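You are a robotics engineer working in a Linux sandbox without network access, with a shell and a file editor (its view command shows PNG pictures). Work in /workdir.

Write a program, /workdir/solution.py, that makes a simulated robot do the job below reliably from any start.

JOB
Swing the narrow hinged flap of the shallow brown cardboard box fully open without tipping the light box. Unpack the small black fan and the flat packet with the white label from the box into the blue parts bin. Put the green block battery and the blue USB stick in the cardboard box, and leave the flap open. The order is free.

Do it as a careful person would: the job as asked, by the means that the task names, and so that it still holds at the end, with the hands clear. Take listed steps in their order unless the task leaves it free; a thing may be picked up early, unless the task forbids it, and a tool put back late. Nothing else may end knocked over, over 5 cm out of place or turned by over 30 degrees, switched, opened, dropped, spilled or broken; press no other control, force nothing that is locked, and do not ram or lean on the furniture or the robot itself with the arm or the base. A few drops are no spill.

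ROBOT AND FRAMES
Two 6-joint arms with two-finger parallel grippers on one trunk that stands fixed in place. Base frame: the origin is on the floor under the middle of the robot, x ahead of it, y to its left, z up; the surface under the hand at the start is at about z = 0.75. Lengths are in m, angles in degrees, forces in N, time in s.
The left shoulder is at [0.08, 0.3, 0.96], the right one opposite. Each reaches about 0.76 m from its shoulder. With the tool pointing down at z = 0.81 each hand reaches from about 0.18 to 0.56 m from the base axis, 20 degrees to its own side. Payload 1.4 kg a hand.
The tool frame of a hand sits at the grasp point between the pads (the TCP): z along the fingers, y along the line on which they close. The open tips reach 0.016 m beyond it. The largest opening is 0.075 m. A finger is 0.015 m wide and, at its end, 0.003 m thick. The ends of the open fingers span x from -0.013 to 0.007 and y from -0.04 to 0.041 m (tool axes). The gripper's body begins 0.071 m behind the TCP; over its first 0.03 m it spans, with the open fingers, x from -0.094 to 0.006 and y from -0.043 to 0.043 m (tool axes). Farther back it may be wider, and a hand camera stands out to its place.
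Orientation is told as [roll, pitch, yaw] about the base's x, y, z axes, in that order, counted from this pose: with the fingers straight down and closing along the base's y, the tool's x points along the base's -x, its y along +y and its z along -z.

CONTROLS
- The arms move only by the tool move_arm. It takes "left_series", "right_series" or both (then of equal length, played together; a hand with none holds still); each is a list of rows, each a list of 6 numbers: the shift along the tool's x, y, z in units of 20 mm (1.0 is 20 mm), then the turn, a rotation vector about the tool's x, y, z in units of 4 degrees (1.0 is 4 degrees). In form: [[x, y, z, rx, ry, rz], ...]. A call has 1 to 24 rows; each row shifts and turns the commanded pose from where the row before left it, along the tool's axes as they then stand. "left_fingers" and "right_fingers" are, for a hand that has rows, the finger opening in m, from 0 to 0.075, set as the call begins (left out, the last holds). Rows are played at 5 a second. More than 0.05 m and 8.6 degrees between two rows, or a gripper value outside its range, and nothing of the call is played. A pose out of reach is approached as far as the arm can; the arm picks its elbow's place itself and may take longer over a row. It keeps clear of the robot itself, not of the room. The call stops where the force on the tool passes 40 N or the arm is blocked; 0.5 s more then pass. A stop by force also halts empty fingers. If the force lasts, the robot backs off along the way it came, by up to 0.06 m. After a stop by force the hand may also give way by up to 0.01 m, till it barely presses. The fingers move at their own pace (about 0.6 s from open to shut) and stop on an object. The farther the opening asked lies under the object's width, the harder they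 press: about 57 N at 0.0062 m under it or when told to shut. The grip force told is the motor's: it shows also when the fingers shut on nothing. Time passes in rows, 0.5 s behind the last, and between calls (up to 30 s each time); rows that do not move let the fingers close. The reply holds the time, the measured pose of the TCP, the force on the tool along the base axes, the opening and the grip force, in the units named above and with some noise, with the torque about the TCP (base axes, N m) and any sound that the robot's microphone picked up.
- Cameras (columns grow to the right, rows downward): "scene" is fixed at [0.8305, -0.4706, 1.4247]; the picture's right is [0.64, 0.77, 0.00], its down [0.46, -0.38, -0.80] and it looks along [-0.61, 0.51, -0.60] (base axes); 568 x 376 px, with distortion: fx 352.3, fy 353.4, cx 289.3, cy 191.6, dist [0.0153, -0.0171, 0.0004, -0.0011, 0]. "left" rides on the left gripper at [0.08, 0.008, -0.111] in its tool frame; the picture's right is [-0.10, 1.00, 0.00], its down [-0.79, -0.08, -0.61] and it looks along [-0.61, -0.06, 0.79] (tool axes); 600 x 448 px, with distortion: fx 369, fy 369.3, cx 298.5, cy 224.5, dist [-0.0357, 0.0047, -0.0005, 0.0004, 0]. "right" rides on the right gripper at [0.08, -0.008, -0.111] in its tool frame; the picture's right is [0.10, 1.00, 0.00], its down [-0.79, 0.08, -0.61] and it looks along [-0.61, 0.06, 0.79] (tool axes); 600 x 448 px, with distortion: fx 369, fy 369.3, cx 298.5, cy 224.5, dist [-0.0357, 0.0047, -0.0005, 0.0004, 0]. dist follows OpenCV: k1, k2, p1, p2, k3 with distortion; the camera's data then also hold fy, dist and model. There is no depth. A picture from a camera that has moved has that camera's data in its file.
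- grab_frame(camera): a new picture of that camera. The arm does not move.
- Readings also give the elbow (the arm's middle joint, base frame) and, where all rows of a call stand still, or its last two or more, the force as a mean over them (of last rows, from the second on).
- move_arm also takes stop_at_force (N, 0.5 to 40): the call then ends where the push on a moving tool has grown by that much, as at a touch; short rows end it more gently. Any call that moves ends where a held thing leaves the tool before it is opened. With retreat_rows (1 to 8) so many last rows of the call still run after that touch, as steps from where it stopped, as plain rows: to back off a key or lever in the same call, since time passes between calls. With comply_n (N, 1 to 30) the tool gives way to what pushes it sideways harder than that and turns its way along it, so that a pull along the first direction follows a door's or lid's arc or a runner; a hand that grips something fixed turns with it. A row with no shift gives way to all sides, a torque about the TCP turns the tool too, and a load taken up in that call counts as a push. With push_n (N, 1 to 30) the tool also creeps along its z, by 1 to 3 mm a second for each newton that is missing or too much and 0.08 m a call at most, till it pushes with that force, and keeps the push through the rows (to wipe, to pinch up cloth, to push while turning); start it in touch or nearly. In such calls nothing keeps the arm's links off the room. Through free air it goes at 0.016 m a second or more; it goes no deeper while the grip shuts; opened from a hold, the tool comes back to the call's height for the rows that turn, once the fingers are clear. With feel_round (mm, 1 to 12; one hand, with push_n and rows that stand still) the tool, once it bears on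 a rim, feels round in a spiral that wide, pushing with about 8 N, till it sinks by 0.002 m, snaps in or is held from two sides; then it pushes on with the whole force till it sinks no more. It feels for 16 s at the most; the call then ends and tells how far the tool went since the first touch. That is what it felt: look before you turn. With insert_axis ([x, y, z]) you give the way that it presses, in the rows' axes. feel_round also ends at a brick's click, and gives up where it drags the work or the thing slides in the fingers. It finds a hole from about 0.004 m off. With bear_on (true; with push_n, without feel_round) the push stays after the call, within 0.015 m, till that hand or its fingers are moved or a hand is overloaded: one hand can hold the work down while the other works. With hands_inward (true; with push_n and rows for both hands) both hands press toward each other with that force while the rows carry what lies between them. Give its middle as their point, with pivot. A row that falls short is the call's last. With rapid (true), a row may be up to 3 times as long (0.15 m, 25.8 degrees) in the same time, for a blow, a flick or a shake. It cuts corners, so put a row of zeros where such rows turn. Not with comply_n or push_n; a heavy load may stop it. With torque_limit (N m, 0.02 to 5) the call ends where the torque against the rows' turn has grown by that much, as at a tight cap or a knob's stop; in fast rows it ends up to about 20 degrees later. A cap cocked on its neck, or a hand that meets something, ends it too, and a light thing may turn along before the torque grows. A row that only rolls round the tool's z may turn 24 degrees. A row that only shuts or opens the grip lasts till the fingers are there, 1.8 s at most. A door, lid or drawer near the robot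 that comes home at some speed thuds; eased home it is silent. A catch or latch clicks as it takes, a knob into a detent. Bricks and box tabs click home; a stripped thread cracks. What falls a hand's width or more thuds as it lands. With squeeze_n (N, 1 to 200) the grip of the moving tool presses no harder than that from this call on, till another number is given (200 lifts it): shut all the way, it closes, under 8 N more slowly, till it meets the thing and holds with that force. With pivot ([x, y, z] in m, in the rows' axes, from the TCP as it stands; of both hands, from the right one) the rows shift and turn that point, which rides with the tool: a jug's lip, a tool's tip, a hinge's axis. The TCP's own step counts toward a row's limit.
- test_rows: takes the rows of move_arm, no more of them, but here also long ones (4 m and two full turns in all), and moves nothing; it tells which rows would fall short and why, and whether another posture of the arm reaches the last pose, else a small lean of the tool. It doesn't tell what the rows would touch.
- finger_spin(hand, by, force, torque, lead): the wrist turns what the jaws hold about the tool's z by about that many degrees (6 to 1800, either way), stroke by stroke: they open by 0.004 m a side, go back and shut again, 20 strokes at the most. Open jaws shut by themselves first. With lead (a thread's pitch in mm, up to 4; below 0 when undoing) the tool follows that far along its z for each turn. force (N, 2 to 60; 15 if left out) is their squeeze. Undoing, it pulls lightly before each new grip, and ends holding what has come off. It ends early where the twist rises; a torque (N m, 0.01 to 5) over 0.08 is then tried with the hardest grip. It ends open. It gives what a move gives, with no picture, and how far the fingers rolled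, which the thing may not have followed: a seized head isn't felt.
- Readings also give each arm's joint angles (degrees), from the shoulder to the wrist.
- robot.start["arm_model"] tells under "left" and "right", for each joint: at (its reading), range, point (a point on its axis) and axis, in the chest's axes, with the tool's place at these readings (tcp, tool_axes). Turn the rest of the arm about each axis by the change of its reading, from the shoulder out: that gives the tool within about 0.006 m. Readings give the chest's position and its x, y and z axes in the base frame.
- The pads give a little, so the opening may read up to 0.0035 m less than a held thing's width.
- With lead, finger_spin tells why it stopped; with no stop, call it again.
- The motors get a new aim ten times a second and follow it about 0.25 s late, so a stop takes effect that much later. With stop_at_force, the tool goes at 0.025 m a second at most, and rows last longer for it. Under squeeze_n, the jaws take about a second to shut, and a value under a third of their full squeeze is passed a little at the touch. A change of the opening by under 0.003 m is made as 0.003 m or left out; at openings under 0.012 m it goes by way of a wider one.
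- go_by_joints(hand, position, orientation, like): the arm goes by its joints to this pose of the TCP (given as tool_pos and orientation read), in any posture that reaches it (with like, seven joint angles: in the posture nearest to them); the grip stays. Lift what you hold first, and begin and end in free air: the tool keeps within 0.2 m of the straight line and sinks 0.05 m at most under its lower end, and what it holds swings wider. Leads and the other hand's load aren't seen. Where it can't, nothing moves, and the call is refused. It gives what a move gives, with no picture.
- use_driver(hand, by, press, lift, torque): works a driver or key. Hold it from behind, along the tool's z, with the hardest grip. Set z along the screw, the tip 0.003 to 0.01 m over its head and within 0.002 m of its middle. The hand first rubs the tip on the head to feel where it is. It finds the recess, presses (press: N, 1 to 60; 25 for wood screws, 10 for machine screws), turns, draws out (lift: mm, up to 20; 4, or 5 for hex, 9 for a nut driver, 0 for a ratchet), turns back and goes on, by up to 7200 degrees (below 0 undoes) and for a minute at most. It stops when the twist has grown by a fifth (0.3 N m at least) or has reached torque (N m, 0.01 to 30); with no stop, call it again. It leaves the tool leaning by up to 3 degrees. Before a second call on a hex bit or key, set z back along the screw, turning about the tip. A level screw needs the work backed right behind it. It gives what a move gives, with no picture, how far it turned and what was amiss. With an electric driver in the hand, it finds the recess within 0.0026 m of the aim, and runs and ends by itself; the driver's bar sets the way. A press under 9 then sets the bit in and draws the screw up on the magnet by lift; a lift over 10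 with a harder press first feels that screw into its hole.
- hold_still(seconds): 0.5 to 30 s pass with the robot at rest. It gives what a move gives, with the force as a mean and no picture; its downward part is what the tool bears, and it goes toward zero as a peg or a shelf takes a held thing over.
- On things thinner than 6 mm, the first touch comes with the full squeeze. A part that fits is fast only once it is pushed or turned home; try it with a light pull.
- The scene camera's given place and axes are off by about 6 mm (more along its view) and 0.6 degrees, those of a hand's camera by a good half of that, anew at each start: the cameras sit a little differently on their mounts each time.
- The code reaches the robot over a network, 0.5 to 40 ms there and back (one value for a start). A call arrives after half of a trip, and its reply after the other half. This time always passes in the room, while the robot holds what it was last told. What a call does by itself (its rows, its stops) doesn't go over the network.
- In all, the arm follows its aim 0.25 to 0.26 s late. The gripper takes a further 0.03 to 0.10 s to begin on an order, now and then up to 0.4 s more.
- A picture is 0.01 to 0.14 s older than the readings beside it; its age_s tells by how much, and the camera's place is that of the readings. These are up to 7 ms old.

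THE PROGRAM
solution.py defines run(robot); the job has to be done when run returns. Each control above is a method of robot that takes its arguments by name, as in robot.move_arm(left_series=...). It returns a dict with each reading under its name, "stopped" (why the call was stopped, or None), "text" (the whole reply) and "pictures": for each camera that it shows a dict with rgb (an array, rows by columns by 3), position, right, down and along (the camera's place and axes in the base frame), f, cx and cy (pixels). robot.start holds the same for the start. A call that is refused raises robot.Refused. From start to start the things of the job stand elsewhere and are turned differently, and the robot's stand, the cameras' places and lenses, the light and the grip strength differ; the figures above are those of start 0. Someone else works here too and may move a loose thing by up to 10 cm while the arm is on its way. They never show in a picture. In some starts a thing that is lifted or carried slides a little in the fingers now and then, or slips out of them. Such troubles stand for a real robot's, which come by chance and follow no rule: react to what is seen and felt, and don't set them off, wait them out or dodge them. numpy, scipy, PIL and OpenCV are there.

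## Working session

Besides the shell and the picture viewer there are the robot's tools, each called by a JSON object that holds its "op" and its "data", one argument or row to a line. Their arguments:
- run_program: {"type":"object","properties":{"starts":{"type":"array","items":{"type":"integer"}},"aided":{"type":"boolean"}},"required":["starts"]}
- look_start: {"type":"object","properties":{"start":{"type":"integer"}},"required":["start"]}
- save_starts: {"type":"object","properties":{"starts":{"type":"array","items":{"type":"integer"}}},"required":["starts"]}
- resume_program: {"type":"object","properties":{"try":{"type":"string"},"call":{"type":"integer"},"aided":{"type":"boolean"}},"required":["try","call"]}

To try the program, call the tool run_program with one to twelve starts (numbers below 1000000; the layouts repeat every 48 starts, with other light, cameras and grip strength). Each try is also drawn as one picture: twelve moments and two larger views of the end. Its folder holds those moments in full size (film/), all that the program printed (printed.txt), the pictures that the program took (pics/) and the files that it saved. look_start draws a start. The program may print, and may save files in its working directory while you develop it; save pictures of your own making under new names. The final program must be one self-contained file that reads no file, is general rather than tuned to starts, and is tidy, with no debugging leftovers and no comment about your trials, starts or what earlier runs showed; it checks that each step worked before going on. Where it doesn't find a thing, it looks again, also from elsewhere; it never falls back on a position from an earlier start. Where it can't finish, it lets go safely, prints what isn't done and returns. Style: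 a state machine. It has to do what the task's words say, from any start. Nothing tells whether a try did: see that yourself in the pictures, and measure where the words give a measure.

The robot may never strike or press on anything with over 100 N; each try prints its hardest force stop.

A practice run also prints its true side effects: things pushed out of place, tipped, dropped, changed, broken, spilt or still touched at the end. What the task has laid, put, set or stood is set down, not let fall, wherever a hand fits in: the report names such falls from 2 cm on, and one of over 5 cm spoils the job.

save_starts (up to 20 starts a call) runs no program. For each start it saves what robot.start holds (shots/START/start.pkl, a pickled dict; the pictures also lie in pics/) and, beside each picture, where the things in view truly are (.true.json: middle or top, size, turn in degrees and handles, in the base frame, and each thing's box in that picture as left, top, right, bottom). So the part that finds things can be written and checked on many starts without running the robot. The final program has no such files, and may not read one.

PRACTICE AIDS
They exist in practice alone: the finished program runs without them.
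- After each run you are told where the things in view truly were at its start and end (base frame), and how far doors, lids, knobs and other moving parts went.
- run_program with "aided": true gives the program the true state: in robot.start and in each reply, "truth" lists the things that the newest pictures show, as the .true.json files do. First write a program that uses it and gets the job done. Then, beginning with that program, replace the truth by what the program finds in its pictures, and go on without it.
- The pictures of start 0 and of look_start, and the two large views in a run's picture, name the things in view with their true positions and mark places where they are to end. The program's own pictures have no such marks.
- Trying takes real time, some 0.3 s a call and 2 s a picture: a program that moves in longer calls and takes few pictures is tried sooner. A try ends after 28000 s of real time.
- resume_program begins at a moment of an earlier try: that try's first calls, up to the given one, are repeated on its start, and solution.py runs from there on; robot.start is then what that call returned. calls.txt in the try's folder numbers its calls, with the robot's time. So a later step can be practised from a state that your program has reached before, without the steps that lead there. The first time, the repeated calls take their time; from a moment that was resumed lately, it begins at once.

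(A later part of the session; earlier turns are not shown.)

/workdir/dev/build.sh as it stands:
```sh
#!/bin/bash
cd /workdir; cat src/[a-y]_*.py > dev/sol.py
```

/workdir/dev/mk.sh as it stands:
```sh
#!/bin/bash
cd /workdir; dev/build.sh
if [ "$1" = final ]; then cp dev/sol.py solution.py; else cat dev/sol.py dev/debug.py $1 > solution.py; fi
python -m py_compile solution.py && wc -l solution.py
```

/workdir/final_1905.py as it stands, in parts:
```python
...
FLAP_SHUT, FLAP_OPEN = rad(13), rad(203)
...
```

{"op": "run_program", "data": {
  "starts": [206,202,203,207,62,71,73,200],
  "aided": true
}}

```text
start 206: the program ran to its end; ended at 182 s after 70 calls; force stops 0; side effects: mailer flap is still touched; picture: runs/032_start206/film.png
truly, at the start (base frame, m): mailer flap middle [0.21, -0.469, 0.784], turned to 190.0 degrees (shut 190.0, open 0.0); spare case fan middle [0.204, -0.441, 0.766], turned -133.0 degrees; blue parts bin middle [0.39, -0.099, 0.812], turned 40.0 degrees; screw packet middle [0.255, -0.403, 0.76], turned -45.0 degrees; block battery middle [0.312, -0.24, 0.774], turned -167.0 degrees; open mailer box top [0.24, -0.417, 0.754], turned -135.0 degrees; usb stick middle [0.339, -0.304, 0.754], turned -142.0 degrees; cable tie middle [0.283, -0.684, 0.752], turned -67.0 degrees; grey network lead middle [0.322, -0.686, 0.755]; monitor power cord middle [0.283, -0.805, 0.764]; grey network lead middle [0.3, -0.634, 0.757]; grey network lead middle [0.306, -0.6, 0.756]; grey network lead middle [0.298, -0.576, 0.755]; computer power cord middle [0.407, -0.687, 0.772]; usb plug middle [0.15, -0.549, 0.754], turned 160.0 degrees; video lead middle [0.028, -0.782, 0.794]
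truly, at the end (base frame, m): mailer flap middle [0.178, -0.534, 0.77], turned to -0.0 degrees (shut 190.0, open 0.0); spare case fan middle [0.185, -0.473, 0.766], turned -118.0 degrees; blue parts bin middle [0.39, -0.099, 0.812], turned 40.0 degrees; screw packet middle [0.224, -0.423, 0.76], turned -30.0 degrees; block battery middle [0.312, -0.24, 0.774], turned -167.0 degrees; open mailer box top [0.213, -0.441, 0.754], turned -120.0 degrees; usb stick middle [0.339, -0.304, 0.754], turned -142.0 degrees; usb plug middle [0.12, -0.546, 0.759], turned 118.0 degrees; usb lead middle [0.28, -0.552, 0.76]; open mailer box middle [0.213, -0.441, 0.765], turned -118.0 degrees; grey network lead middle [0.298, -0.576, 0.755]; grey network lead middle [0.306, -0.6, 0.756]; grey network lead middle [0.3, -0.634, 0.757]; cable tie middle [0.283, -0.684, 0.752], turned -67.0 degrees; grey network lead middle [0.322, -0.686, 0.755]; open desktop computer middle [0.006, -0.569, 0.919], turned 154.0 degrees
truly, parts that move: mailer flap turns from 190 (shut) to 0 (open) degrees: 190 at the start, -0 to 190 on the way, -0 at the end; dock erase button slides from 0 (shut) to 2 (open) mm: -0 at the start, -0 to -0 on the way, -0 at the end; dock test button slides from 0 (shut) to 2 (open) mm: -0 at the start, -0 to -0 on the way, -0 at the end; dock clone button slides from 0 (shut) to 2 (open) mm: -0 at the start, -0 to -0 on the way, -0 at the end
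tip [40.2 -30.8 -11.8] aim [40.0 -30.2 -14.7] flap -0.0 [0.175, -0.511, 0.779] box {'centre': [0.213, -0.441, 0.765], 'tilt': 0} packet [0.224, -0.423, 0.76]
flap: test over

start 202: the program ran to its end; ended at 184 s after 67 calls; force stops 0; side effects: mailer flap is still touched; picture: runs/032_start202/film.png
truly, at the start (base frame, m): mailer flap middle [0.21, -0.469, 0.784], turned to 190.0 degrees (shut 190.0, open 0.0); spare case fan middle [0.204, -0.441, 0.766], turned -133.0 degrees; blue parts bin middle [0.477, -0.069, 0.812], turned -27.0 degrees; screw packet middle [0.255, -0.403, 0.76], turned -45.0 degrees; block battery middle [0.334, -0.319, 0.774], turned 65.0 degrees; open mailer box top [0.24, -0.417, 0.754], turned -135.0 degrees; usb stick middle [0.313, -0.226, 0.754], turned -121.0 degrees; cable tie middle [0.283, -0.684, 0.752], turned -67.0 degrees; monitor power cord middle [0.283, -0.805, 0.764]; grey network lead middle [0.322, -0.686, 0.755]; grey network lead middle [0.3, -0.634, 0.757]; grey network lead middle [0.306, -0.6, 0.756]; grey network lead middle [0.298, -0.576, 0.755]; usb plug middle [0.15, -0.549, 0.754], turned 160.0 degrees; computer power cord middle [0.407, -0.687, 0.772]; video lead middle [0.028, -0.782, 0.794]
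truly, at the end (base frame, m): mailer flap middle [0.181, -0.535, 0.769], turned to -0.0 degrees (shut 190.0, open 0.0); spare case fan middle [0.184, -0.473, 0.768], turned -116.0 degrees; blue parts bin middle [0.477, -0.069, 0.812], turned -27.0 degrees; screw packet middle [0.221, -0.422, 0.763], turned -27.0 degrees; block battery middle [0.334, -0.319, 0.774], turned 65.0 degrees; open mailer box top [0.211, -0.44, 0.756], turned -117.0 degrees; usb stick middle [0.313, -0.226, 0.754], turned -121.0 degrees; usb plug middle [0.125, -0.548, 0.759], turned 119.0 degrees; usb lead middle [0.285, -0.55, 0.76]; grey network lead middle [0.298, -0.576, 0.755]; open mailer box middle [0.211, -0.441, 0.768], turned -115.0 degrees; grey network lead middle [0.306, -0.6, 0.756]; grey network lead middle [0.3, -0.634, 0.757]; cable tie middle [0.283, -0.684, 0.752], turned -67.0 degrees; grey network lead middle [0.322, -0.686, 0.755]; open desktop computer middle [0.006, -0.569, 0.919], turned 154.0 degrees
truly, parts that move: mailer flap turns from 190 (shut) to 0 (open) degrees: 190 at the start, -0 to 190 on the way, -0 at the end; dock erase button slides from 0 (shut) to 2 (open) mm: -0 at the start, -0 to -0 on the way, -0 at the end; dock test button slides from 0 (shut) to 2 (open) mm: -0 at the start, -0 to -0 on the way, -0 at the end; dock clone button slides from 0 (shut) to 2 (open) mm: -0 at the start, -0 to -0 on the way, -0 at the end
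tip [40.5 -31.2 -9.9] aim [40.0 -30.2 -14.7] flap -0.0 [0.177, -0.512, 0.778] box {'centre': [0.211, -0.441, 0.768], 'tilt': 2} packet [0.221, -0.422, 0.763]
flap: test over

start 203: the program ran to its end; ended at 149 s after 54 calls; force stops 0; side effects: mailer flap is still touched; picture: runs/032_start203/film.png
truly, at the start (base frame, m): mailer flap middle [0.63, -0.133, 0.784], turned to 190.0 degrees (shut 190.0, open 0.0); spare case fan middle [0.606, -0.117, 0.766], turned -88.0 degrees; blue parts bin middle [0.502, 0.279, 0.812], turned -108.0 degrees; screw packet middle [0.615, -0.055, 0.76], turned 0.0 degrees; block battery middle [0.559, 0.06, 0.774], turned 62.0 degrees; open mailer box top [0.615, -0.075, 0.754], turned -90.0 degrees; usb stick middle [0.467, 0.079, 0.754], turned -128.0 degrees; disc tray middle [0.404, -0.361, 0.844], slid to 0.0 (shut 0.0, open 0.09); hard drive middle [0.42, -0.358, 1.009], turned -161.0 degrees; open desktop computer middle [0.557, -0.348, 0.919], turned -161.0 degrees; ctrl key middle [0.469, -0.471, 0.767], slid to -0.0 (shut 0.0, open 0.003); usb plug middle [0.644, -0.233, 0.754], turned -155.0 degrees; open mailer box middle [0.615, -0.075, 0.765], turned -88.0 degrees; cross screwdriver middle [0.685, 0.345, 0.765], turned -86.0 degrees; memory module middle [0.69, 0.131, 0.752], turned 2.0 degrees; keyboard and mouse receiver middle [0.731, -0.311, 1.039], turned -161.0 degrees
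truly, at the end (base frame, m): mailer flap middle [0.635, -0.178, 0.77], turned to -0.0 degrees (shut 190.0, open 0.0); spare case fan middle [0.607, -0.124, 0.766], turned -85.0 degrees; blue parts bin middle [0.502, 0.279, 0.812], turned -108.0 degrees; screw packet middle [0.612, -0.061, 0.76], turned 3.0 degrees; block battery middle [0.559, 0.06, 0.774], turned 62.0 degrees; open mailer box top [0.613, -0.081, 0.754], turned -87.0 degrees; usb stick middle [0.467, 0.079, 0.754], turned -128.0 degrees; usb plug middle [0.615, -0.259, 0.757], turned 177.0 degrees; open mailer box middle [0.613, -0.081, 0.765], turned -85.0 degrees; usb lead middle [0.727, -0.136, 0.762]; open desktop computer middle [0.557, -0.348, 0.919], turned -161.0 degrees; grey network lead middle [0.768, -0.146, 0.755]; grey network lead middle [0.791, -0.158, 0.756]; grey network lead middle [0.811, -0.186, 0.757]; ctrl key middle [0.469, -0.471, 0.767], slid to -0.0 (shut 0.0, open 0.003); grey network lead middle [0.863, -0.208, 0.755]
truly, parts that move: mailer flap turns from 190 (shut) to 0 (open) degrees: 190 at the start, -0 to 190 on the way, -0 at the end; disc tray slides from 0 (shut) to 90 (open) mm: 0 at the start, 0 to 0 on the way, 0 at the end; ctrl key slides from 0 (shut) to 3 (open) mm: -0 at the start, -0 to -0 on the way, -0 at the end; dock erase button slides from 0 (shut) to 2 (open) mm: -0 at the start, -0 to -0 on the way, -0 at the end; dock test button slides from 0 (shut) to 2 (open) mm: -0 at the start, -0 to -0 on the way, -0 at the end; dock clone button slides from 0 (shut) to 2 (open) mm: -0 at the start, -0 to -0 on the way, -0 at the end
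tip [-55.5 -26.9 -1.5] aim [-60.0 -21.4 -9.9] flap -0.0 [0.62, -0.16, 0.779] box {'centre': [0.613, -0.081, 0.765], 'tilt': 0} packet [0.612, -0.061, 0.76]
flap: test over

start 207: the program ran to its end; ended at 149 s after 54 calls; force stops 0; side effects: mailer flap is still touched; picture: runs/032_start207/film.png
truly, at the start (base frame, m): mailer flap middle [0.53, -0.233, 0.784], turned to 190.0 degrees (shut 190.0, open 0.0); spare case fan middle [0.506, -0.217, 0.766], turned -88.0 degrees; blue parts bin middle [0.362, 0.205, 0.812], turned 178.0 degrees; screw packet middle [0.515, -0.155, 0.76], turned 0.0 degrees; block battery middle [0.443, -0.021, 0.774], turned 50.0 degrees; open mailer box top [0.515, -0.175, 0.754], turned -90.0 degrees; usb stick middle [0.392, 0.024, 0.754], turned 174.0 degrees; open desktop computer middle [0.457, -0.448, 0.919], turned -161.0 degrees; usb plug middle [0.544, -0.333, 0.754], turned -155.0 degrees; open mailer box middle [0.515, -0.175, 0.765], turned -88.0 degrees; cross screwdriver middle [0.585, 0.245, 0.765], turned -86.0 degrees; usb lead middle [0.63, -0.188, 0.768]; hard drive middle [0.642, 0.405, 0.76], turned -89.0 degrees; keyboard and mouse receiver middle [0.631, -0.411, 1.039], turned -161.0 degrees; grey network lead middle [0.668, -0.246, 0.755]; grey network lead middle [0.691, -0.258, 0.756]
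truly, at the end (base frame, m): mailer flap middle [0.532, -0.273, 0.77], turned to -0.0 degrees (shut 190.0, open 0.0); spare case fan middle [0.507, -0.218, 0.766], turned -88.0 degrees; blue parts bin middle [0.362, 0.205, 0.812], turned 178.0 degrees; block battery middle [0.443, -0.021, 0.774], turned 50.0 degrees; usb stick middle [0.392, 0.024, 0.754], turned 174.0 degrees; usb lead middle [0.626, -0.237, 0.762]; usb plug middle [0.514, -0.361, 0.757], turned -179.0 degrees; grey network lead middle [0.668, -0.246, 0.755]; open mailer box middle [0.515, -0.176, 0.765], turned -88.0 degrees; grey network lead middle [0.691, -0.258, 0.756]; grey network lead middle [0.711, -0.286, 0.757]; cable tie middle [0.734, -0.334, 0.752], turned -22.0 degrees; grey network lead middle [0.763, -0.308, 0.755]; open desktop computer middle [0.457, -0.448, 0.919], turned -161.0 degrees; far usb plug middle [0.691, -0.066, 0.754], turned 74.0 degrees; computer power cord middle [0.823, -0.248, 0.772]
truly, parts that move: mailer flap turns from 190 (shut) to 0 (open) degrees: 190 at the start, -0 to 190 on the way, -0 at the end; dock erase button slides from 0 (shut) to 2 (open) mm: -0 at the start, -0 to -0 on the way, -0 at the end; dock test button slides from 0 (shut) to 2 (open) mm: -0 at the start, -0 to -0 on the way, -0 at the end; dock clone button slides from 0 (shut) to 2 (open) mm: -0 at the start, -0 to -0 on the way, -0 at the end
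tip [60.7 -31.4 -9.8] aim [60.0 -31.9 -15.7] flap -0.0 [0.518, -0.254, 0.779] box {'centre': [0.515, -0.176, 0.765], 'tilt': 0} packet [0.515, -0.155, 0.76]
flap: test over

start 62: the program ran to its end; ended at 186 s after 70 calls; force stops 0; side effects: mailer flap is still touched; picture: runs/032_start62/film.png
truly, at the start (base frame, m): mailer flap middle [0.21, -0.469, 0.784], turned to 190.0 degrees (shut 190.0, open 0.0); spare case fan middle [0.204, -0.441, 0.766], turned -133.0 degrees; blue parts bin middle [0.39, -0.099, 0.812], turned 40.0 degrees; screw packet middle [0.255, -0.403, 0.76], turned -45.0 degrees; block battery middle [0.312, -0.24, 0.774], turned -167.0 degrees; open mailer box top [0.24, -0.417, 0.754], turned -135.0 degrees; usb stick middle [0.339, -0.304, 0.754], turned -142.0 degrees; cable tie middle [0.283, -0.684, 0.752], turned -67.0 degrees; grey network lead middle [0.322, -0.686, 0.755]; monitor power cord middle [0.283, -0.805, 0.764]; grey network lead middle [0.3, -0.634, 0.757]; grey network lead middle [0.306, -0.6, 0.756]; grey network lead middle [0.298, -0.576, 0.755]; computer power cord middle [0.407, -0.687, 0.772]; usb plug middle [0.15, -0.549, 0.754], turned 160.0 degrees; video lead middle [0.028, -0.782, 0.794]
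truly, at the end (base frame, m): mailer flap middle [0.187, -0.532, 0.77], turned to -0.0 degrees (shut 190.0, open 0.0); spare case fan middle [0.191, -0.47, 0.766], turned -115.0 degrees; blue parts bin middle [0.39, -0.099, 0.812], turned 40.0 degrees; screw packet middle [0.227, -0.419, 0.76], turned -27.0 degrees; block battery middle [0.312, -0.24, 0.774], turned -167.0 degrees; open mailer box top [0.217, -0.438, 0.754], turned -117.0 degrees; usb stick middle [0.339, -0.304, 0.754], turned -142.0 degrees; usb plug middle [0.128, -0.552, 0.757], turned 125.0 degrees; usb lead middle [0.291, -0.549, 0.761]; grey network lead middle [0.298, -0.576, 0.755]; open mailer box middle [0.217, -0.438, 0.765], turned -115.0 degrees; grey network lead middle [0.306, -0.6, 0.756]; grey network lead middle [0.3, -0.634, 0.757]; cable tie middle [0.283, -0.684, 0.752], turned -67.0 degrees; grey network lead middle [0.322, -0.686, 0.755]; open desktop computer middle [0.006, -0.569, 0.919], turned 154.0 degrees
truly, parts that move: mailer flap turns from 190 (shut) to 0 (open) degrees: 190 at the start, -0 to 190 on the way, -0 at the end; dock erase button slides from 0 (shut) to 2 (open) mm: -0 at the start, -0 to -0 on the way, -0 at the end; dock test button slides from 0 (shut) to 2 (open) mm: -0 at the start, -0 to -0 on the way, -0 at the end; dock clone button slides from 0 (shut) to 2 (open) mm: -0 at the start, -0 to -0 on the way, -0 at the end
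tip [39.8 -31.1 -12.0] aim [40.0 -30.2 -14.7] flap -0.0 [0.183, -0.509, 0.779] box {'centre': [0.217, -0.438, 0.765], 'tilt': 0} packet [0.227, -0.419, 0.76]
flap: test over

start 71: the program ran to its end; ended at 181 s after 68 calls; force stops 0; side effects: mailer flap is still touched; picture: runs/032_start71/film.png
truly, at the start (base frame, m): mailer flap middle [0.246, -0.504, 0.784], turned to 190.0 degrees (shut 190.0, open 0.0); spare case fan middle [0.24, -0.476, 0.766], turned -133.0 degrees; blue parts bin middle [0.525, -0.036, 0.812], turned -59.0 degrees; screw packet middle [0.29, -0.438, 0.76], turned -45.0 degrees; block battery middle [0.292, -0.163, 0.774], turned 42.0 degrees; open mailer box top [0.276, -0.453, 0.754], turned -135.0 degrees; usb stick middle [0.414, -0.232, 0.754], turned -139.0 degrees; usb plug middle [0.185, -0.585, 0.754], turned 160.0 degrees; open desktop computer middle [0.041, -0.605, 0.919], turned 154.0 degrees; open mailer box middle [0.276, -0.453, 0.765], turned -133.0 degrees; usb lead middle [0.348, -0.543, 0.768]; memory module middle [-0.01, -0.602, 1.001], turned 154.0 degrees; grey network lead middle [0.333, -0.611, 0.755]; grey network lead middle [0.342, -0.635, 0.756]; grey network lead middle [0.336, -0.669, 0.757]; hard drive middle [-0.062, -0.515, 1.009], turned 154.0 degrees
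truly, at the end (base frame, m): mailer flap middle [0.214, -0.55, 0.77], turned to -0.0 degrees (shut 190.0, open 0.0); spare case fan middle [0.23, -0.489, 0.766], turned -127.0 degrees; blue parts bin middle [0.525, -0.036, 0.812], turned -59.0 degrees; screw packet middle [0.275, -0.446, 0.76], turned -39.0 degrees; block battery middle [0.292, -0.163, 0.774], turned 42.0 degrees; open mailer box top [0.262, -0.463, 0.754], turned -129.0 degrees; usb stick middle [0.414, -0.232, 0.754], turned -139.0 degrees; usb lead middle [0.311, -0.581, 0.761]; usb plug middle [0.146, -0.58, 0.757], turned 127.0 degrees; grey network lead middle [0.333, -0.611, 0.755]; open mailer box middle [0.262, -0.463, 0.765], turned -127.0 degrees; grey network lead middle [0.342, -0.635, 0.756]; grey network lead middle [0.336, -0.669, 0.757]; cable tie middle [0.318, -0.719, 0.752], turned -67.0 degrees; grey network lead middle [0.357, -0.722, 0.755]; open desktop computer middle [0.041, -0.605, 0.919], turned 154.0 degrees
truly, parts that move: mailer flap turns from 190 (shut) to 0 (open) degrees: 190 at the start, -0 to 190 on the way, -0 at the end; dock erase button slides from 0 (shut) to 2 (open) mm: -0 at the start, -0 to -0 on the way, -0 at the end; dock test button slides from 0 (shut) to 2 (open) mm: -0 at the start, -0 to -0 on the way, -0 at the end; dock clone button slides from 0 (shut) to 2 (open) mm: -0 at the start, -0 to -0 on the way, -0 at the end
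tip [50.1 -32.4 -12.0] aim [50.0 -31.0 -15.2] flap -0.0 [0.215, -0.526, 0.779] box {'centre': [0.262, -0.463, 0.765], 'tilt': 0} packet [0.275, -0.446, 0.76]
flap: test over

start 73: the program ran to its end; ended at 157 s after 55 calls; force stops 0; side effects: mailer flap is still touched; picture: runs/032_start73/film.png
truly, at the start (base frame, m): mailer flap middle [0.63, -0.233, 0.784], turned to 190.0 degrees (shut 190.0, open 0.0); spare case fan middle [0.606, -0.217, 0.766], turned -88.0 degrees; blue parts bin middle [0.498, 0.262, 0.812], turned 25.0 degrees; screw packet middle [0.615, -0.155, 0.76], turned 0.0 degrees; block battery middle [0.432, -0.032, 0.774], turned -49.0 degrees; open mailer box top [0.615, -0.175, 0.754], turned -90.0 degrees; usb stick middle [0.502, -0.013, 0.754], turned -42.0 degrees; hard drive middle [0.42, -0.458, 1.009], turned -161.0 degrees; open desktop computer middle [0.557, -0.448, 0.919], turned -161.0 degrees; memory module middle [0.518, -0.482, 1.001], turned -161.0 degrees; usb plug middle [0.644, -0.333, 0.754], turned -155.0 degrees; open mailer box middle [0.615, -0.175, 0.765], turned -88.0 degrees; usb lead middle [0.73, -0.188, 0.768]; grey network lead middle [0.768, -0.246, 0.755]; cross screwdriver middle [0.685, 0.245, 0.765], turned -86.0 degrees; grey network lead middle [0.791, -0.258, 0.756]
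truly, at the end (base frame, m): mailer flap middle [0.633, -0.275, 0.77], turned to -0.0 degrees (shut 190.0, open 0.0); spare case fan middle [0.607, -0.22, 0.766], turned -87.0 degrees; blue parts bin middle [0.498, 0.262, 0.812], turned 25.0 degrees; screw packet middle [0.614, -0.157, 0.76], turned 1.0 degrees; block battery middle [0.432, -0.032, 0.774], turned -49.0 degrees; open mailer box top [0.615, -0.177, 0.754], turned -89.0 degrees; usb stick middle [0.502, -0.013, 0.754], turned -42.0 degrees; usb plug middle [0.614, -0.36, 0.757], turned 179.0 degrees; open mailer box middle [0.615, -0.177, 0.765], turned -87.0 degrees; usb lead middle [0.726, -0.236, 0.762]; grey network lead middle [0.768, -0.246, 0.755]; open desktop computer middle [0.557, -0.448, 0.919], turned -161.0 degrees; grey network lead middle [0.791, -0.258, 0.756]; disc tray middle [0.404, -0.461, 0.844], slid to 0.0 (shut 0.0, open 0.09); grey network lead middle [0.811, -0.286, 0.757]; cable tie middle [0.834, -0.334, 0.752], turned -22.0 degrees
truly, parts that move: mailer flap turns from 190 (shut) to 0 (open) degrees: 190 at the start, -0 to 190 on the way, -0 at the end; disc tray slides from 0 (shut) to 90 (open) mm: 0 at the start, 0 to 0 on the way, 0 at the end; disc eject button slides from 0 (shut) to 2 (open) mm: -0 at the start, -0 to -0 on the way, -0 at the end; dock test button slides from 0 (shut) to 2 (open) mm: -0 at the start, -0 to -0 on the way, -0 at the end; dock erase button slides from 0 (shut) to 2 (open) mm: -0 at the start, -0 to -0 on the way, -0 at the end
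tip [-55.5 -25.4 -2.9] aim [-60.0 -21.4 -9.9] flap -0.0 [0.619, -0.256, 0.779] box {'centre': [0.615, -0.177, 0.765], 'tilt': 0} packet [0.614, -0.157, 0.76]
flap: test over

start 200: the program ran to its end; ended at 150 s after 55 calls; force stops 0; side effects: mailer flap is still touched; picture: runs/032_start200/film.png
truly, at the start (base frame, m): mailer flap middle [0.48, -0.233, 0.784], turned to 190.0 degrees (shut 190.0, open 0.0); spare case fan middle [0.456, -0.217, 0.766], turned -88.0 degrees; blue parts bin middle [0.326, 0.178, 0.812], turned 165.0 degrees; screw packet middle [0.465, -0.155, 0.76], turned 0.0 degrees; block battery middle [0.305, -0.04, 0.774], turned -116.0 degrees; open mailer box top [0.465, -0.175, 0.754], turned -90.0 degrees; usb stick middle [0.462, -0.033, 0.754], turned 153.0 degrees; open desktop computer middle [0.407, -0.448, 0.919], turned -161.0 degrees; usb plug middle [0.494, -0.333, 0.754], turned -155.0 degrees; open mailer box middle [0.465, -0.175, 0.765], turned -88.0 degrees; cross screwdriver middle [0.535, 0.245, 0.765], turned -86.0 degrees; hard drive middle [0.27, -0.458, 1.009], turned -161.0 degrees; usb lead middle [0.58, -0.188, 0.768]; hard drive middle [0.592, 0.405, 0.76], turned -89.0 degrees; grey network lead middle [0.618, -0.246, 0.755]; keyboard and mouse receiver middle [0.581, -0.411, 1.039], turned -161.0 degrees
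truly, at the end (base frame, m): mailer flap middle [0.482, -0.273, 0.77], turned to -0.0 degrees (shut 190.0, open 0.0); spare case fan middle [0.457, -0.218, 0.766], turned -88.0 degrees; blue parts bin middle [0.326, 0.178, 0.812], turned 165.0 degrees; screw packet middle [0.465, -0.155, 0.76], turned 0.0 degrees; block battery middle [0.305, -0.04, 0.774], turned -116.0 degrees; open mailer box top [0.465, -0.175, 0.754], turned -90.0 degrees; usb stick middle [0.462, -0.033, 0.754], turned 153.0 degrees; usb lead middle [0.575, -0.237, 0.762]; usb plug middle [0.463, -0.36, 0.758], turned 179.0 degrees; grey network lead middle [0.618, -0.246, 0.755]; open mailer box middle [0.465, -0.175, 0.765], turned -88.0 degrees; grey network lead middle [0.641, -0.258, 0.756]; grey network lead middle [0.661, -0.286, 0.757]; grey network lead middle [0.713, -0.308, 0.755]; open desktop computer middle [0.407, -0.448, 0.919], turned -161.0 degrees; far usb plug middle [0.641, -0.066, 0.754], turned 74.0 degrees
truly, parts that move: mailer flap turns from 190 (shut) to 0 (open) degrees: 190 at the start, -0 to 190 on the way, -0 at the end; dock erase button slides from 0 (shut) to 2 (open) mm: -0 at the start, -0 to -0 on the way, -0 at the end; dock clone button slides from 0 (shut) to 2 (open) mm: -0 at the start, -0 to -0 on the way, -0 at the end
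tip [49.0 -32.5 -13.8] aim [50.0 -31.0 -15.2] flap -0.0 [0.468, -0.254, 0.779] box {'centre': [0.465, -0.175, 0.765], 'tilt': 0} packet [0.465, -0.155, 0.76]
flap: test over
```

```bash
cd /workdir
cp -r src src_bak_1945; dev/mk.sh
```

```text
2018 solution.py
```

{"op": "run_program", "data": {
  "starts": [208,209,210,212,213,214,215,216],
  "aided": false
}}

```text
start 208: the program ran to its end; ended at 595 s after 215 calls; force stops 0; side effects: none; picture: runs/033_start208/film.png
truly, at the start (base frame, m): mailer flap middle [0.58, -0.183, 0.784], turned to 190.0 degrees (shut 190.0, open 0.0); spare case fan middle [0.556, -0.167, 0.766], turned -88.0 degrees; blue parts bin middle [0.471, 0.319, 0.812], turned -174.0 degrees; screw packet middle [0.565, -0.105, 0.76], turned 0.0 degrees; block battery middle [0.395, 0.019, 0.774], turned -3.0 degrees; open mailer box top [0.565, -0.125, 0.754], turned -90.0 degrees; usb stick middle [0.556, 0.091, 0.754], turned -160.0 degrees; open desktop computer middle [0.507, -0.398, 0.919], turned -161.0 degrees; hard drive middle [0.37, -0.408, 1.009], turned -161.0 degrees; usb plug middle [0.594, -0.283, 0.754], turned -155.0 degrees; open mailer box middle [0.565, -0.125, 0.765], turned -88.0 degrees; usb lead middle [0.68, -0.138, 0.768]; cross screwdriver middle [0.635, 0.295, 0.765], turned -86.0 degrees; grey network lead middle [0.718, -0.196, 0.755]; video lead middle [0.672, -0.533, 0.794]; grey network lead middle [0.741, -0.208, 0.756]
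truly, at the end (base frame, m): mailer flap middle [0.584, -0.224, 0.77], turned to 0.9 degrees (shut 190.0, open 0.0); spare case fan middle [0.475, 0.257, 0.766], turned 96.0 degrees; blue parts bin middle [0.471, 0.319, 0.812], turned -174.0 degrees; screw packet middle [0.467, 0.361, 0.76], turned -175.0 degrees; block battery middle [0.51, -0.127, 0.778], turned 33.0 degrees; open mailer box top [0.567, -0.126, 0.754], turned -90.0 degrees; usb stick middle [0.562, -0.107, 0.758], turned 122.0 degrees; hard drive middle [0.37, -0.408, 1.009], turned -161.0 degrees; memory module middle [0.468, -0.432, 1.001], turned -161.0 degrees; open desktop computer middle [0.507, -0.398, 0.919], turned -161.0 degrees; usb plug middle [0.564, -0.309, 0.758], turned 179.0 degrees; open mailer box middle [0.567, -0.126, 0.765], turned -88.0 degrees; usb lead middle [0.676, -0.186, 0.762]; cross screwdriver middle [0.635, 0.295, 0.765], turned -86.0 degrees
truly, parts that move: mailer flap turns from 190 (shut) to 0 (open) degrees: 190 at the start, -0 to 190 on the way, 0.9 at the end; dock test button slides from 0 (shut) to 2 (open) mm: -0 at the start, -0 to -0 on the way, -0 at the end; dock erase button slides from 0 (shut) to 2 (open) mm: -0 at the start, -0 to -0 on the way, -0 at the end; dock clone button slides from 0 (shut) to 2 (open) mm: -0 at the start, -0 to -0 on the way, -0 at the end
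done

start 209: the program ran to its end; ended at 526 s after 201 calls; force stops 0; side effects: none; picture: runs/033_start209/film.png
truly, at the start (base frame, m): mailer flap middle [0.53, -0.233, 0.784], turned to 190.0 degrees (shut 190.0, open 0.0); spare case fan middle [0.506, -0.217, 0.766], turned -88.0 degrees; blue parts bin middle [0.43, 0.264, 0.812], turned 160.0 degrees; screw packet middle [0.515, -0.155, 0.76], turned 0.0 degrees; block battery middle [0.485, 0.028, 0.774], turned 41.0 degrees; open mailer box top [0.515, -0.175, 0.754], turned -90.0 degrees; usb stick middle [0.51, -0.029, 0.754], turned 22.0 degrees; open desktop computer middle [0.457, -0.448, 0.919], turned -161.0 degrees; usb plug middle [0.544, -0.333, 0.754], turned -155.0 degrees; open mailer box middle [0.515, -0.175, 0.765], turned -88.0 degrees; cross screwdriver middle [0.585, 0.245, 0.765], turned -86.0 degrees; usb lead middle [0.63, -0.188, 0.768]; hard drive middle [0.642, 0.405, 0.76], turned -89.0 degrees; ctrl key middle [0.369, -0.571, 0.767], slid to -0.0 (shut 0.0, open 0.003); keyboard and mouse receiver middle [0.631, -0.411, 1.039], turned -161.0 degrees; grave key middle [0.444, -0.577, 0.771], slid to -0.0 (shut 0.0, open 0.003)
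truly, at the end (base frame, m): mailer flap middle [0.532, -0.273, 0.77], turned to 0.2 degrees (shut 190.0, open 0.0); spare case fan middle [0.402, 0.294, 0.766], turned 68.0 degrees; blue parts bin middle [0.425, 0.36, 0.812], turned 161.0 degrees; screw packet middle [0.424, 0.355, 0.76], turned 70.0 degrees; block battery middle [0.47, -0.179, 0.778], turned -89.0 degrees; open mailer box top [0.515, -0.175, 0.754], turned -90.0 degrees; usb stick middle [0.545, -0.184, 0.758], turned 91.0 degrees; open desktop computer middle [0.457, -0.448, 0.919], turned -161.0 degrees; open mailer box middle [0.515, -0.175, 0.765], turned -88.0 degrees; keyboard and mouse receiver middle [0.631, -0.411, 1.039], turned -161.0 degrees; usb lead middle [0.626, -0.237, 0.762]; ctrl key middle [0.369, -0.571, 0.767], slid to -0.0 (shut 0.0, open 0.003); shift key middle [0.387, -0.583, 0.768], slid to -0.0 (shut 0.0, open 0.003); caps key middle [0.406, -0.58, 0.769], slid to -0.0 (shut 0.0, open 0.003); tab key middle [0.425, -0.579, 0.77], slid to -0.0 (shut 0.0, open 0.003); fn key middle [0.367, -0.595, 0.767], slid to -0.0 (shut 0.0, open 0.003)
truly, parts that move: mailer flap turns from 190 (shut) to 0 (open) degrees: 190 at the start, -0 to 190 on the way, 0.2 at the end; ctrl key slides from 0 (shut) to 3 (open) mm: -0 at the start, -0 to -0 on the way, -0 at the end; grave key slides from 0 (shut) to 3 (open) mm: -0 at the start, -0 to -0 on the way, -0 at the end; caps key slides from 0 (shut) to 3 (open) mm: -0 at the start, -0 to -0 on the way, -0 at the end; tab key slides from 0 (shut) to 3 (open) mm: -0 at the start, -0 to -0 on the way, -0 at the end; shift key slides from 0 (shut) to 3 (open) mm: -0 at the start, -0 to -0 on the way, -0 at the end; dock erase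 button slides from 0 (shut) to 2 (open) mm: -0 at the start, -0 to -0 on the way, -0 at the end; dock test button slides from 0 (shut) to 2 (open) mm: -0 at the start, -0 to -0 on the way, -0 at the end
done

start 210: the program ran to its end; ended at 492 s after 180 calls; force stops 0; side effects: none; picture: runs/033_start210/film.png
truly, at the start (base frame, m): mailer flap middle [0.48, -0.183, 0.784], turned to 190.0 degrees (shut 190.0, open 0.0); spare case fan middle [0.456, -0.167, 0.766], turned -88.0 degrees; blue parts bin middle [0.357, 0.226, 0.812], turned 16.0 degrees; screw packet middle [0.465, -0.105, 0.76], turned 0.0 degrees; block battery middle [0.406, 0.019, 0.774], turned -59.0 degrees; open mailer box top [0.465, -0.125, 0.754], turned -90.0 degrees; usb stick middle [0.327, 0.017, 0.754], turned -159.0 degrees; cross screwdriver middle [0.535, 0.295, 0.765], turned -86.0 degrees; disc tray middle [0.254, -0.411, 0.844], slid to 0.0 (shut 0.0, open 0.09); open desktop computer middle [0.407, -0.398, 0.919], turned -161.0 degrees; dock test button middle [0.659, 0.32, 0.777], slid to -0.0 (shut 0.0, open 0.002); dock erase button middle [0.659, 0.275, 0.777], slid to -0.0 (shut 0.0, open 0.002); dock clone button middle [0.659, 0.365, 0.777], slid to -0.0 (shut 0.0, open 0.002); hard drive middle [0.592, 0.455, 0.76], turned -89.0 degrees; usb plug middle [0.494, -0.283, 0.754], turned -155.0 degrees; drive dock middle [0.705, 0.32, 0.782], turned -90.0 degrees
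truly, at the end (base frame, m): mailer flap middle [0.479, -0.223, 0.77], turned to 0.4 degrees (shut 190.0, open 0.0); spare case fan middle [0.351, 0.195, 0.766], turned -163.0 degrees; blue parts bin middle [0.355, 0.226, 0.812], turned 17.0 degrees; screw packet middle [0.333, 0.299, 0.76], turned -164.0 degrees; block battery middle [0.477, -0.124, 0.778], turned -89.0 degrees; open mailer box top [0.462, -0.125, 0.754], turned -90.0 degrees; usb stick middle [0.417, -0.135, 0.758], turned -89.0 degrees; open desktop computer middle [0.407, -0.398, 0.919], turned -161.0 degrees; disc tray middle [0.254, -0.411, 0.844], slid to 0.0 (shut 0.0, open 0.09); usb plug middle [0.463, -0.312, 0.757], turned -178.0 degrees; open mailer box middle [0.462, -0.125, 0.765], turned -88.0 degrees; keyboard and mouse receiver middle [0.581, -0.361, 1.039], turned -161.0 degrees; ctrl key middle [0.319, -0.521, 0.767], slid to -0.0 (shut 0.0, open 0.003); usb lead middle [0.574, -0.187, 0.762]; caps key middle [0.356, -0.53, 0.769], slid to -0.0 (shut 0.0, open 0.003); shift key middle [0.337, -0.533, 0.768], slid to -0.0 (shut 0.0, open 0.003)
truly, parts that move: mailer flap turns from 190 (shut) to 0 (open) degrees: 190 at the start, -0 to 190 on the way, 0.4 at the end; disc tray slides from 0 (shut) to 90 (open) mm: 0 at the start, 0 to 0 on the way, 0 at the end; dock test button slides from 0 (shut) to 2 (open) mm: -0 at the start, -0 to -0 on the way, -0 at the end; dock erase button slides from 0 (shut) to 2 (open) mm: -0 at the start, -0 to -0 on the way, -0 at the end; dock clone button slides from 0 (shut) to 2 (open) mm: -0 at the start, -0 to -0 on the way, -0 at the end; ctrl key slides from 0 (shut) to 3 (open) mm: -0 at the start, -0 to -0 on the way, -0 at the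 end; shift key slides from 0 (shut) to 3 (open) mm: -0 at the start, -0 to -0 on the way, -0 at the end; caps key slides from 0 (shut) to 3 (open) mm: -0 at the start, -0 to -0 on the way, -0 at the end
done

start 212: the program ran to its end; ended at 557 s after 203 calls; force stops 0; side effects: none; picture: runs/033_start212/film.png
truly, at the start (base frame, m): mailer flap middle [0.48, -0.183, 0.784], turned to 190.0 degrees (shut 190.0, open 0.0); spare case fan middle [0.456, -0.167, 0.766], turned -88.0 degrees; blue parts bin middle [0.355, 0.25, 0.812], turned 161.0 degrees; screw packet middle [0.465, -0.105, 0.76], turned 0.0 degrees; block battery middle [0.343, 0.062, 0.774], turned -87.0 degrees; open mailer box top [0.465, -0.125, 0.754], turned -90.0 degrees; usb stick middle [0.396, 0.07, 0.754], turned -89.0 degrees; disc tray middle [0.254, -0.411, 0.844], slid to 0.0 (shut 0.0, open 0.09); open desktop computer middle [0.407, -0.398, 0.919], turned -161.0 degrees; hard drive middle [0.27, -0.408, 1.009], turned -161.0 degrees; cross screwdriver middle [0.535, 0.295, 0.765], turned -86.0 degrees; usb plug middle [0.494, -0.283, 0.754], turned -155.0 degrees; open mailer box middle [0.465, -0.125, 0.765], turned -88.0 degrees; hard drive middle [0.592, 0.455, 0.76], turned -89.0 degrees; dock test button middle [0.659, 0.32, 0.777], slid to -0.0 (shut 0.0, open 0.002); dock erase button middle [0.659, 0.275, 0.777], slid to -0.0 (shut 0.0, open 0.002)
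truly, at the end (base frame, m): mailer flap middle [0.482, -0.223, 0.771], turned to 2.2 degrees (shut 190.0, open 0.0); spare case fan middle [0.371, 0.309, 0.766], turned -109.0 degrees; blue parts bin middle [0.355, 0.25, 0.812], turned 162.0 degrees; screw packet middle [0.339, 0.204, 0.76], turned -109.0 degrees; block battery middle [0.467, -0.127, 0.778], turned 32.0 degrees; open mailer box top [0.465, -0.125, 0.754], turned -90.0 degrees; usb stick middle [0.405, -0.138, 0.758], turned 91.0 degrees; hard drive middle [0.27, -0.408, 1.009], turned -161.0 degrees; open desktop computer middle [0.407, -0.398, 0.919], turned -161.0 degrees; disc tray middle [0.254, -0.411, 0.844], slid to 0.0 (shut 0.0, open 0.09); usb plug middle [0.464, -0.311, 0.757], turned -179.0 degrees; open mailer box middle [0.465, -0.125, 0.765], turned -88.0 degrees; keyboard and mouse receiver middle [0.581, -0.361, 1.039], turned -161.0 degrees; usb lead middle [0.576, -0.187, 0.762]; cross screwdriver middle [0.535, 0.295, 0.765], turned -86.0 degrees; grey network lead middle [0.618, -0.196, 0.755]
truly, parts that move: mailer flap turns from 190 (shut) to 0 (open) degrees: 190 at the start, -0 to 190 on the way, 2.2 at the end; disc tray slides from 0 (shut) to 90 (open) mm: 0 at the start, 0 to 0 on the way, 0 at the end; dock test button slides from 0 (shut) to 2 (open) mm: -0 at the start, -0 to -0 on the way, -0 at the end; dock erase button slides from 0 (shut) to 2 (open) mm: -0 at the start, -0 to -0 on the way, -0 at the end; letter c key slides from 0 (shut) to 3 (open) mm: -0 at the start, -0 to -0 on the way, -0 at the end; letter v key slides from 0 (shut) to 3 (open) mm: -0 at the start, -0 to -0 on the way, -0 at the end; dock clone button slides from 0 (shut) to 2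 (open) mm: -0 at the start, -0 to -0 on the way, -0 at the end
done

start 213: the program ran to its end; ended at 464 s after 185 calls; force stops 0; side effects: none; picture: runs/033_start213/film.png
truly, at the start (base frame, m): mailer flap middle [0.246, -0.504, 0.784], turned to 190.0 degrees (shut 190.0, open 0.0); spare case fan middle [0.24, -0.476, 0.766], turned -133.0 degrees; blue parts bin middle [0.509, -0.04, 0.812], turned 49.0 degrees; screw packet middle [0.29, -0.438, 0.76], turned -45.0 degrees; block battery middle [0.274, -0.187, 0.774], turned 65.0 degrees; open mailer box top [0.276, -0.453, 0.754], turned -135.0 degrees; usb stick middle [0.407, -0.285, 0.754], turned -64.0 degrees; usb plug middle [0.185, -0.585, 0.754], turned 160.0 degrees; open desktop computer middle [0.041, -0.605, 0.919], turned 154.0 degrees; open mailer box middle [0.276, -0.453, 0.765], turned -133.0 degrees; usb lead middle [0.348, -0.543, 0.768]; grey network lead middle [0.333, -0.611, 0.755]; memory module middle [-0.01, -0.602, 1.001], turned 154.0 degrees; grey network lead middle [0.342, -0.635, 0.756]; grey network lead middle [0.336, -0.669, 0.757]; hard drive middle [-0.062, -0.515, 1.009], turned 154.0 degrees
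truly, at the end (base frame, m): mailer flap middle [0.215, -0.552, 0.77], turned to 1.0 degrees (shut 190.0, open 0.0); spare case fan middle [0.551, -0.077, 0.766], turned -40.0 degrees; blue parts bin middle [0.509, -0.04, 0.812], turned 49.0 degrees; screw packet middle [0.45, 0.012, 0.76], turned 49.0 degrees; block battery middle [0.228, -0.438, 0.778], turned 111.0 degrees; open mailer box top [0.265, -0.466, 0.754], turned -130.0 degrees; usb stick middle [0.281, -0.482, 0.758], turned 141.0 degrees; open mailer box middle [0.265, -0.466, 0.765], turned -128.0 degrees; usb lead middle [0.31, -0.583, 0.762]; grey network lead middle [0.333, -0.611, 0.755]; usb plug middle [0.148, -0.578, 0.757], turned 122.0 degrees; open desktop computer middle [0.041, -0.605, 0.919], turned 154.0 degrees; grey network lead middle [0.342, -0.635, 0.756]; far usb plug middle [0.473, -0.503, 0.754], turned 31.0 degrees; memory module middle [0.474, -0.361, 0.752], turned -43.0 degrees; grey network lead middle [0.336, -0.669, 0.757]
truly, parts that move: mailer flap turns from 190 (shut) to 0 (open) degrees: 190 at the start, -0 to 190 on the way, 1 at the end; dock erase button slides from 0 (shut) to 2 (open) mm: -0 at the start, -0 to -0 on the way, -0 at the end; dock test button slides from 0 (shut) to 2 (open) mm: -0 at the start, -0 to -0 on the way, -0 at the end; dock clone button slides from 0 (shut) to 2 (open) mm: -0 at the start, -0 to -0 on the way, -0 at the end; top desk pedestal drawer slides from 0 (shut) to 455 (open) mm: 0 at the start, 0 to 0 on the way, 0 at the end
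done

start 214: the program ran to its end; ended at 550 s after 208 calls; force stops 0; side effects: none; picture: runs/033_start214/film.png
truly, at the start (base frame, m): mailer flap middle [0.53, -0.233, 0.784], turned to 190.0 degrees (shut 190.0, open 0.0); spare case fan middle [0.506, -0.217, 0.766], turned -88.0 degrees; blue parts bin middle [0.436, 0.192, 0.812], turned -9.0 degrees; screw packet middle [0.515, -0.155, 0.76], turned 0.0 degrees; block battery middle [0.459, -0.005, 0.774], turned -91.0 degrees; open mailer box top [0.515, -0.175, 0.754], turned -90.0 degrees; usb stick middle [0.393, 0.019, 0.754], turned 175.0 degrees; open desktop computer middle [0.457, -0.448, 0.919], turned -161.0 degrees; usb plug middle [0.544, -0.333, 0.754], turned -155.0 degrees; open mailer box middle [0.515, -0.175, 0.765], turned -88.0 degrees; memory module middle [0.418, -0.482, 1.001], turned -161.0 degrees; hard drive middle [0.32, -0.458, 1.009], turned -161.0 degrees; cross screwdriver middle [0.585, 0.245, 0.765], turned -86.0 degrees; usb lead middle [0.63, -0.188, 0.768]; hard drive middle [0.642, 0.405, 0.76], turned -89.0 degrees; keyboard and mouse receiver middle [0.631, -0.411, 1.039], turned -161.0 degrees
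truly, at the end (base frame, m): mailer flap middle [0.534, -0.273, 0.77], turned to 0.8 degrees (shut 190.0, open 0.0); spare case fan middle [0.425, 0.137, 0.766], turned -7.0 degrees; blue parts bin middle [0.436, 0.192, 0.812], turned -9.0 degrees; screw packet middle [0.442, 0.263, 0.76], turned -8.0 degrees; block battery middle [0.573, -0.177, 0.778], turned -179.0 degrees; open mailer box top [0.518, -0.175, 0.754], turned -90.0 degrees; usb stick middle [0.473, -0.184, 0.758], turned -89.0 degrees; hard drive middle [0.32, -0.458, 1.009], turned -161.0 degrees; memory module middle [0.418, -0.482, 1.001], turned -161.0 degrees; open desktop computer middle [0.457, -0.448, 0.919], turned -161.0 degrees; open mailer box middle [0.518, -0.175, 0.765], turned -88.0 degrees; usb plug middle [0.513, -0.36, 0.758], turned 179.0 degrees; keyboard and mouse receiver middle [0.631, -0.411, 1.039], turned -161.0 degrees; usb lead middle [0.626, -0.237, 0.762]; cross screwdriver middle [0.585, 0.245, 0.765], turned -86.0 degrees; grey network lead middle [0.668, -0.246, 0.755]
truly, parts that move: mailer flap turns from 190 (shut) to 0 (open) degrees: 190 at the start, -0 to 190 on the way, 0.8 at the end; dock erase button slides from 0 (shut) to 2 (open) mm: -0 at the start, -0 to -0 on the way, -0 at the end; dock test button slides from 0 (shut) to 2 (open) mm: -0 at the start, -0 to -0 on the way, -0 at the end
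done

start 215: the program ran to its end; ended at 653 s after 254 calls; force stops 0; side effects: none; picture: runs/033_start215/film.png
truly, at the start (base frame, m): mailer flap middle [0.246, -0.504, 0.784], turned to 190.0 degrees (shut 190.0, open 0.0); spare case fan middle [0.24, -0.476, 0.766], turned -133.0 degrees; blue parts bin middle [0.525, -0.036, 0.812], turned -59.0 degrees; screw packet middle [0.29, -0.438, 0.76], turned -45.0 degrees; block battery middle [0.292, -0.163, 0.774], turned 42.0 degrees; open mailer box top [0.276, -0.453, 0.754], turned -135.0 degrees; usb stick middle [0.414, -0.232, 0.754], turned -139.0 degrees; usb plug middle [0.185, -0.585, 0.754], turned 160.0 degrees; open desktop computer middle [0.041, -0.605, 0.919], turned 154.0 degrees; open mailer box middle [0.276, -0.453, 0.765], turned -133.0 degrees; usb lead middle [0.348, -0.543, 0.768]; memory module middle [-0.01, -0.602, 1.001], turned 154.0 degrees; grey network lead middle [0.333, -0.611, 0.755]; keyboard and mouse receiver middle [0.191, -0.702, 1.039], turned 154.0 degrees; grey network lead middle [0.342, -0.635, 0.756]; grey network lead middle [0.336, -0.669, 0.757]
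truly, at the end (base frame, m): mailer flap middle [0.216, -0.549, 0.77], turned to 1.2 degrees (shut 190.0, open 0.0); spare case fan middle [0.583, 0.031, 0.766], turned 30.0 degrees; blue parts bin middle [0.602, 0.012, 0.812], turned -59.0 degrees; screw packet middle [0.545, -0.02, 0.76], turned -149.0 degrees; block battery middle [0.285, -0.479, 0.778], turned -35.0 degrees; open mailer box top [0.262, -0.461, 0.754], turned -127.0 degrees; usb stick middle [0.219, -0.438, 0.758], turned -155.0 degrees; open mailer box middle [0.262, -0.461, 0.765], turned -125.0 degrees; usb lead middle [0.314, -0.579, 0.762]; grey network lead middle [0.333, -0.611, 0.755]; usb plug middle [0.149, -0.582, 0.758], turned 132.0 degrees; keyboard and mouse receiver middle [0.191, -0.702, 1.039], turned 154.0 degrees; open desktop computer middle [0.041, -0.605, 0.919], turned 154.0 degrees; grey network lead middle [0.342, -0.635, 0.756]; far usb plug middle [0.477, -0.499, 0.754], turned 32.0 degrees; memory module middle [0.474, -0.361, 0.752], turned -43.0 degrees
truly, parts that move: mailer flap turns from 190 (shut) to 0 (open) degrees: 190 at the start, -0 to 190 on the way, 1.2 at the end; dock erase button slides from 0 (shut) to 2 (open) mm: -0 at the start, -0 to -0 on the way, -0 at the end; dock test button slides from 0 (shut) to 2 (open) mm: -0 at the start, -0 to -0 on the way, -0 at the end; dock clone button slides from 0 (shut) to 2 (open) mm: -0 at the start, -0 to -0 on the way, -0 at the end
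fan: it met something on the way down
done

start 216: the program ran to its end; ended at 514 s after 196 calls; force stops 0; side effects: none; picture: runs/033_start216/film.png
truly, at the start (base frame, m): mailer flap middle [0.48, -0.233, 0.784], turned to 190.0 degrees (shut 190.0, open 0.0); spare case fan middle [0.456, -0.217, 0.766], turned -88.0 degrees; blue parts bin middle [0.356, 0.289, 0.812], turned 104.0 degrees; screw packet middle [0.465, -0.155, 0.76], turned 0.0 degrees; block battery middle [0.367, -0.014, 0.774], turned -19.0 degrees; open mailer box top [0.465, -0.175, 0.754], turned -90.0 degrees; usb stick middle [0.44, 0.031, 0.754], turned -44.0 degrees; open desktop computer middle [0.407, -0.448, 0.919], turned -161.0 degrees; usb plug middle [0.494, -0.333, 0.754], turned -155.0 degrees; cross screwdriver middle [0.535, 0.245, 0.765], turned -86.0 degrees; open mailer box middle [0.465, -0.175, 0.765], turned -88.0 degrees; usb lead middle [0.58, -0.188, 0.768]; hard drive middle [0.592, 0.405, 0.76], turned -89.0 degrees; keyboard and mouse receiver middle [0.581, -0.411, 1.039], turned -161.0 degrees; grey network lead middle [0.618, -0.246, 0.755]; grey network lead middle [0.641, -0.258, 0.756]
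truly, at the end (base frame, m): mailer flap middle [0.482, -0.273, 0.77], turned to 0.3 degrees (shut 190.0, open 0.0); spare case fan middle [0.293, 0.277, 0.766], turned -76.0 degrees; blue parts bin middle [0.356, 0.291, 0.812], turned 104.0 degrees; screw packet middle [0.352, 0.291, 0.76], turned -166.0 degrees; block battery middle [0.4, -0.181, 0.778], turned -148.0 degrees; open mailer box top [0.465, -0.175, 0.754], turned -90.0 degrees; usb stick middle [0.508, -0.183, 0.758], turned -88.0 degrees; open desktop computer middle [0.407, -0.448, 0.919], turned -161.0 degrees; open mailer box middle [0.465, -0.175, 0.765], turned -88.0 degrees; usb plug middle [0.463, -0.36, 0.758], turned 180.0 degrees; keyboard and mouse receiver middle [0.581, -0.411, 1.039], turned -161.0 degrees; usb lead middle [0.575, -0.237, 0.762]; ctrl key middle [0.319, -0.571, 0.767], slid to -0.0 (shut 0.0, open 0.003); cross screwdriver middle [0.535, 0.245, 0.765], turned -86.0 degrees; grey network lead middle [0.618, -0.246, 0.755]; caps key middle [0.356, -0.58, 0.769], slid to -0.0 (shut 0.0, open 0.003)
truly, parts that move: mailer flap turns from 190 (shut) to 0 (open) degrees: 190 at the start, -0 to 190 on the way, 0.3 at the end; tab key slides from 0 (shut) to 3 (open) mm: -0 at the start, -0 to -0 on the way, -0 at the end; ctrl key slides from 0 (shut) to 3 (open) mm: -0 at the start, -0 to -0 on the way, -0 at the end; dock erase button slides from 0 (shut) to 2 (open) mm: -0 at the start, -0 to -0 on the way, -0 at the end; dock clone button slides from 0 (shut) to 2 (open) mm: -0 at the start, -0 to -0 on the way, -0 at the end; dock test button slides from 0 (shut) to 2 (open) mm: -0 at the start, -0 to -0 on the way, -0 at the end; caps key slides from 0 (shut)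 to 3 (open) mm: -0 at the start, -0 to -0 on the way, -0 at the end; shift key slides from 0 (shut) to 3 (open) mm: -0 at the start, -0 to -0 on the way, -0 at the end
done
```

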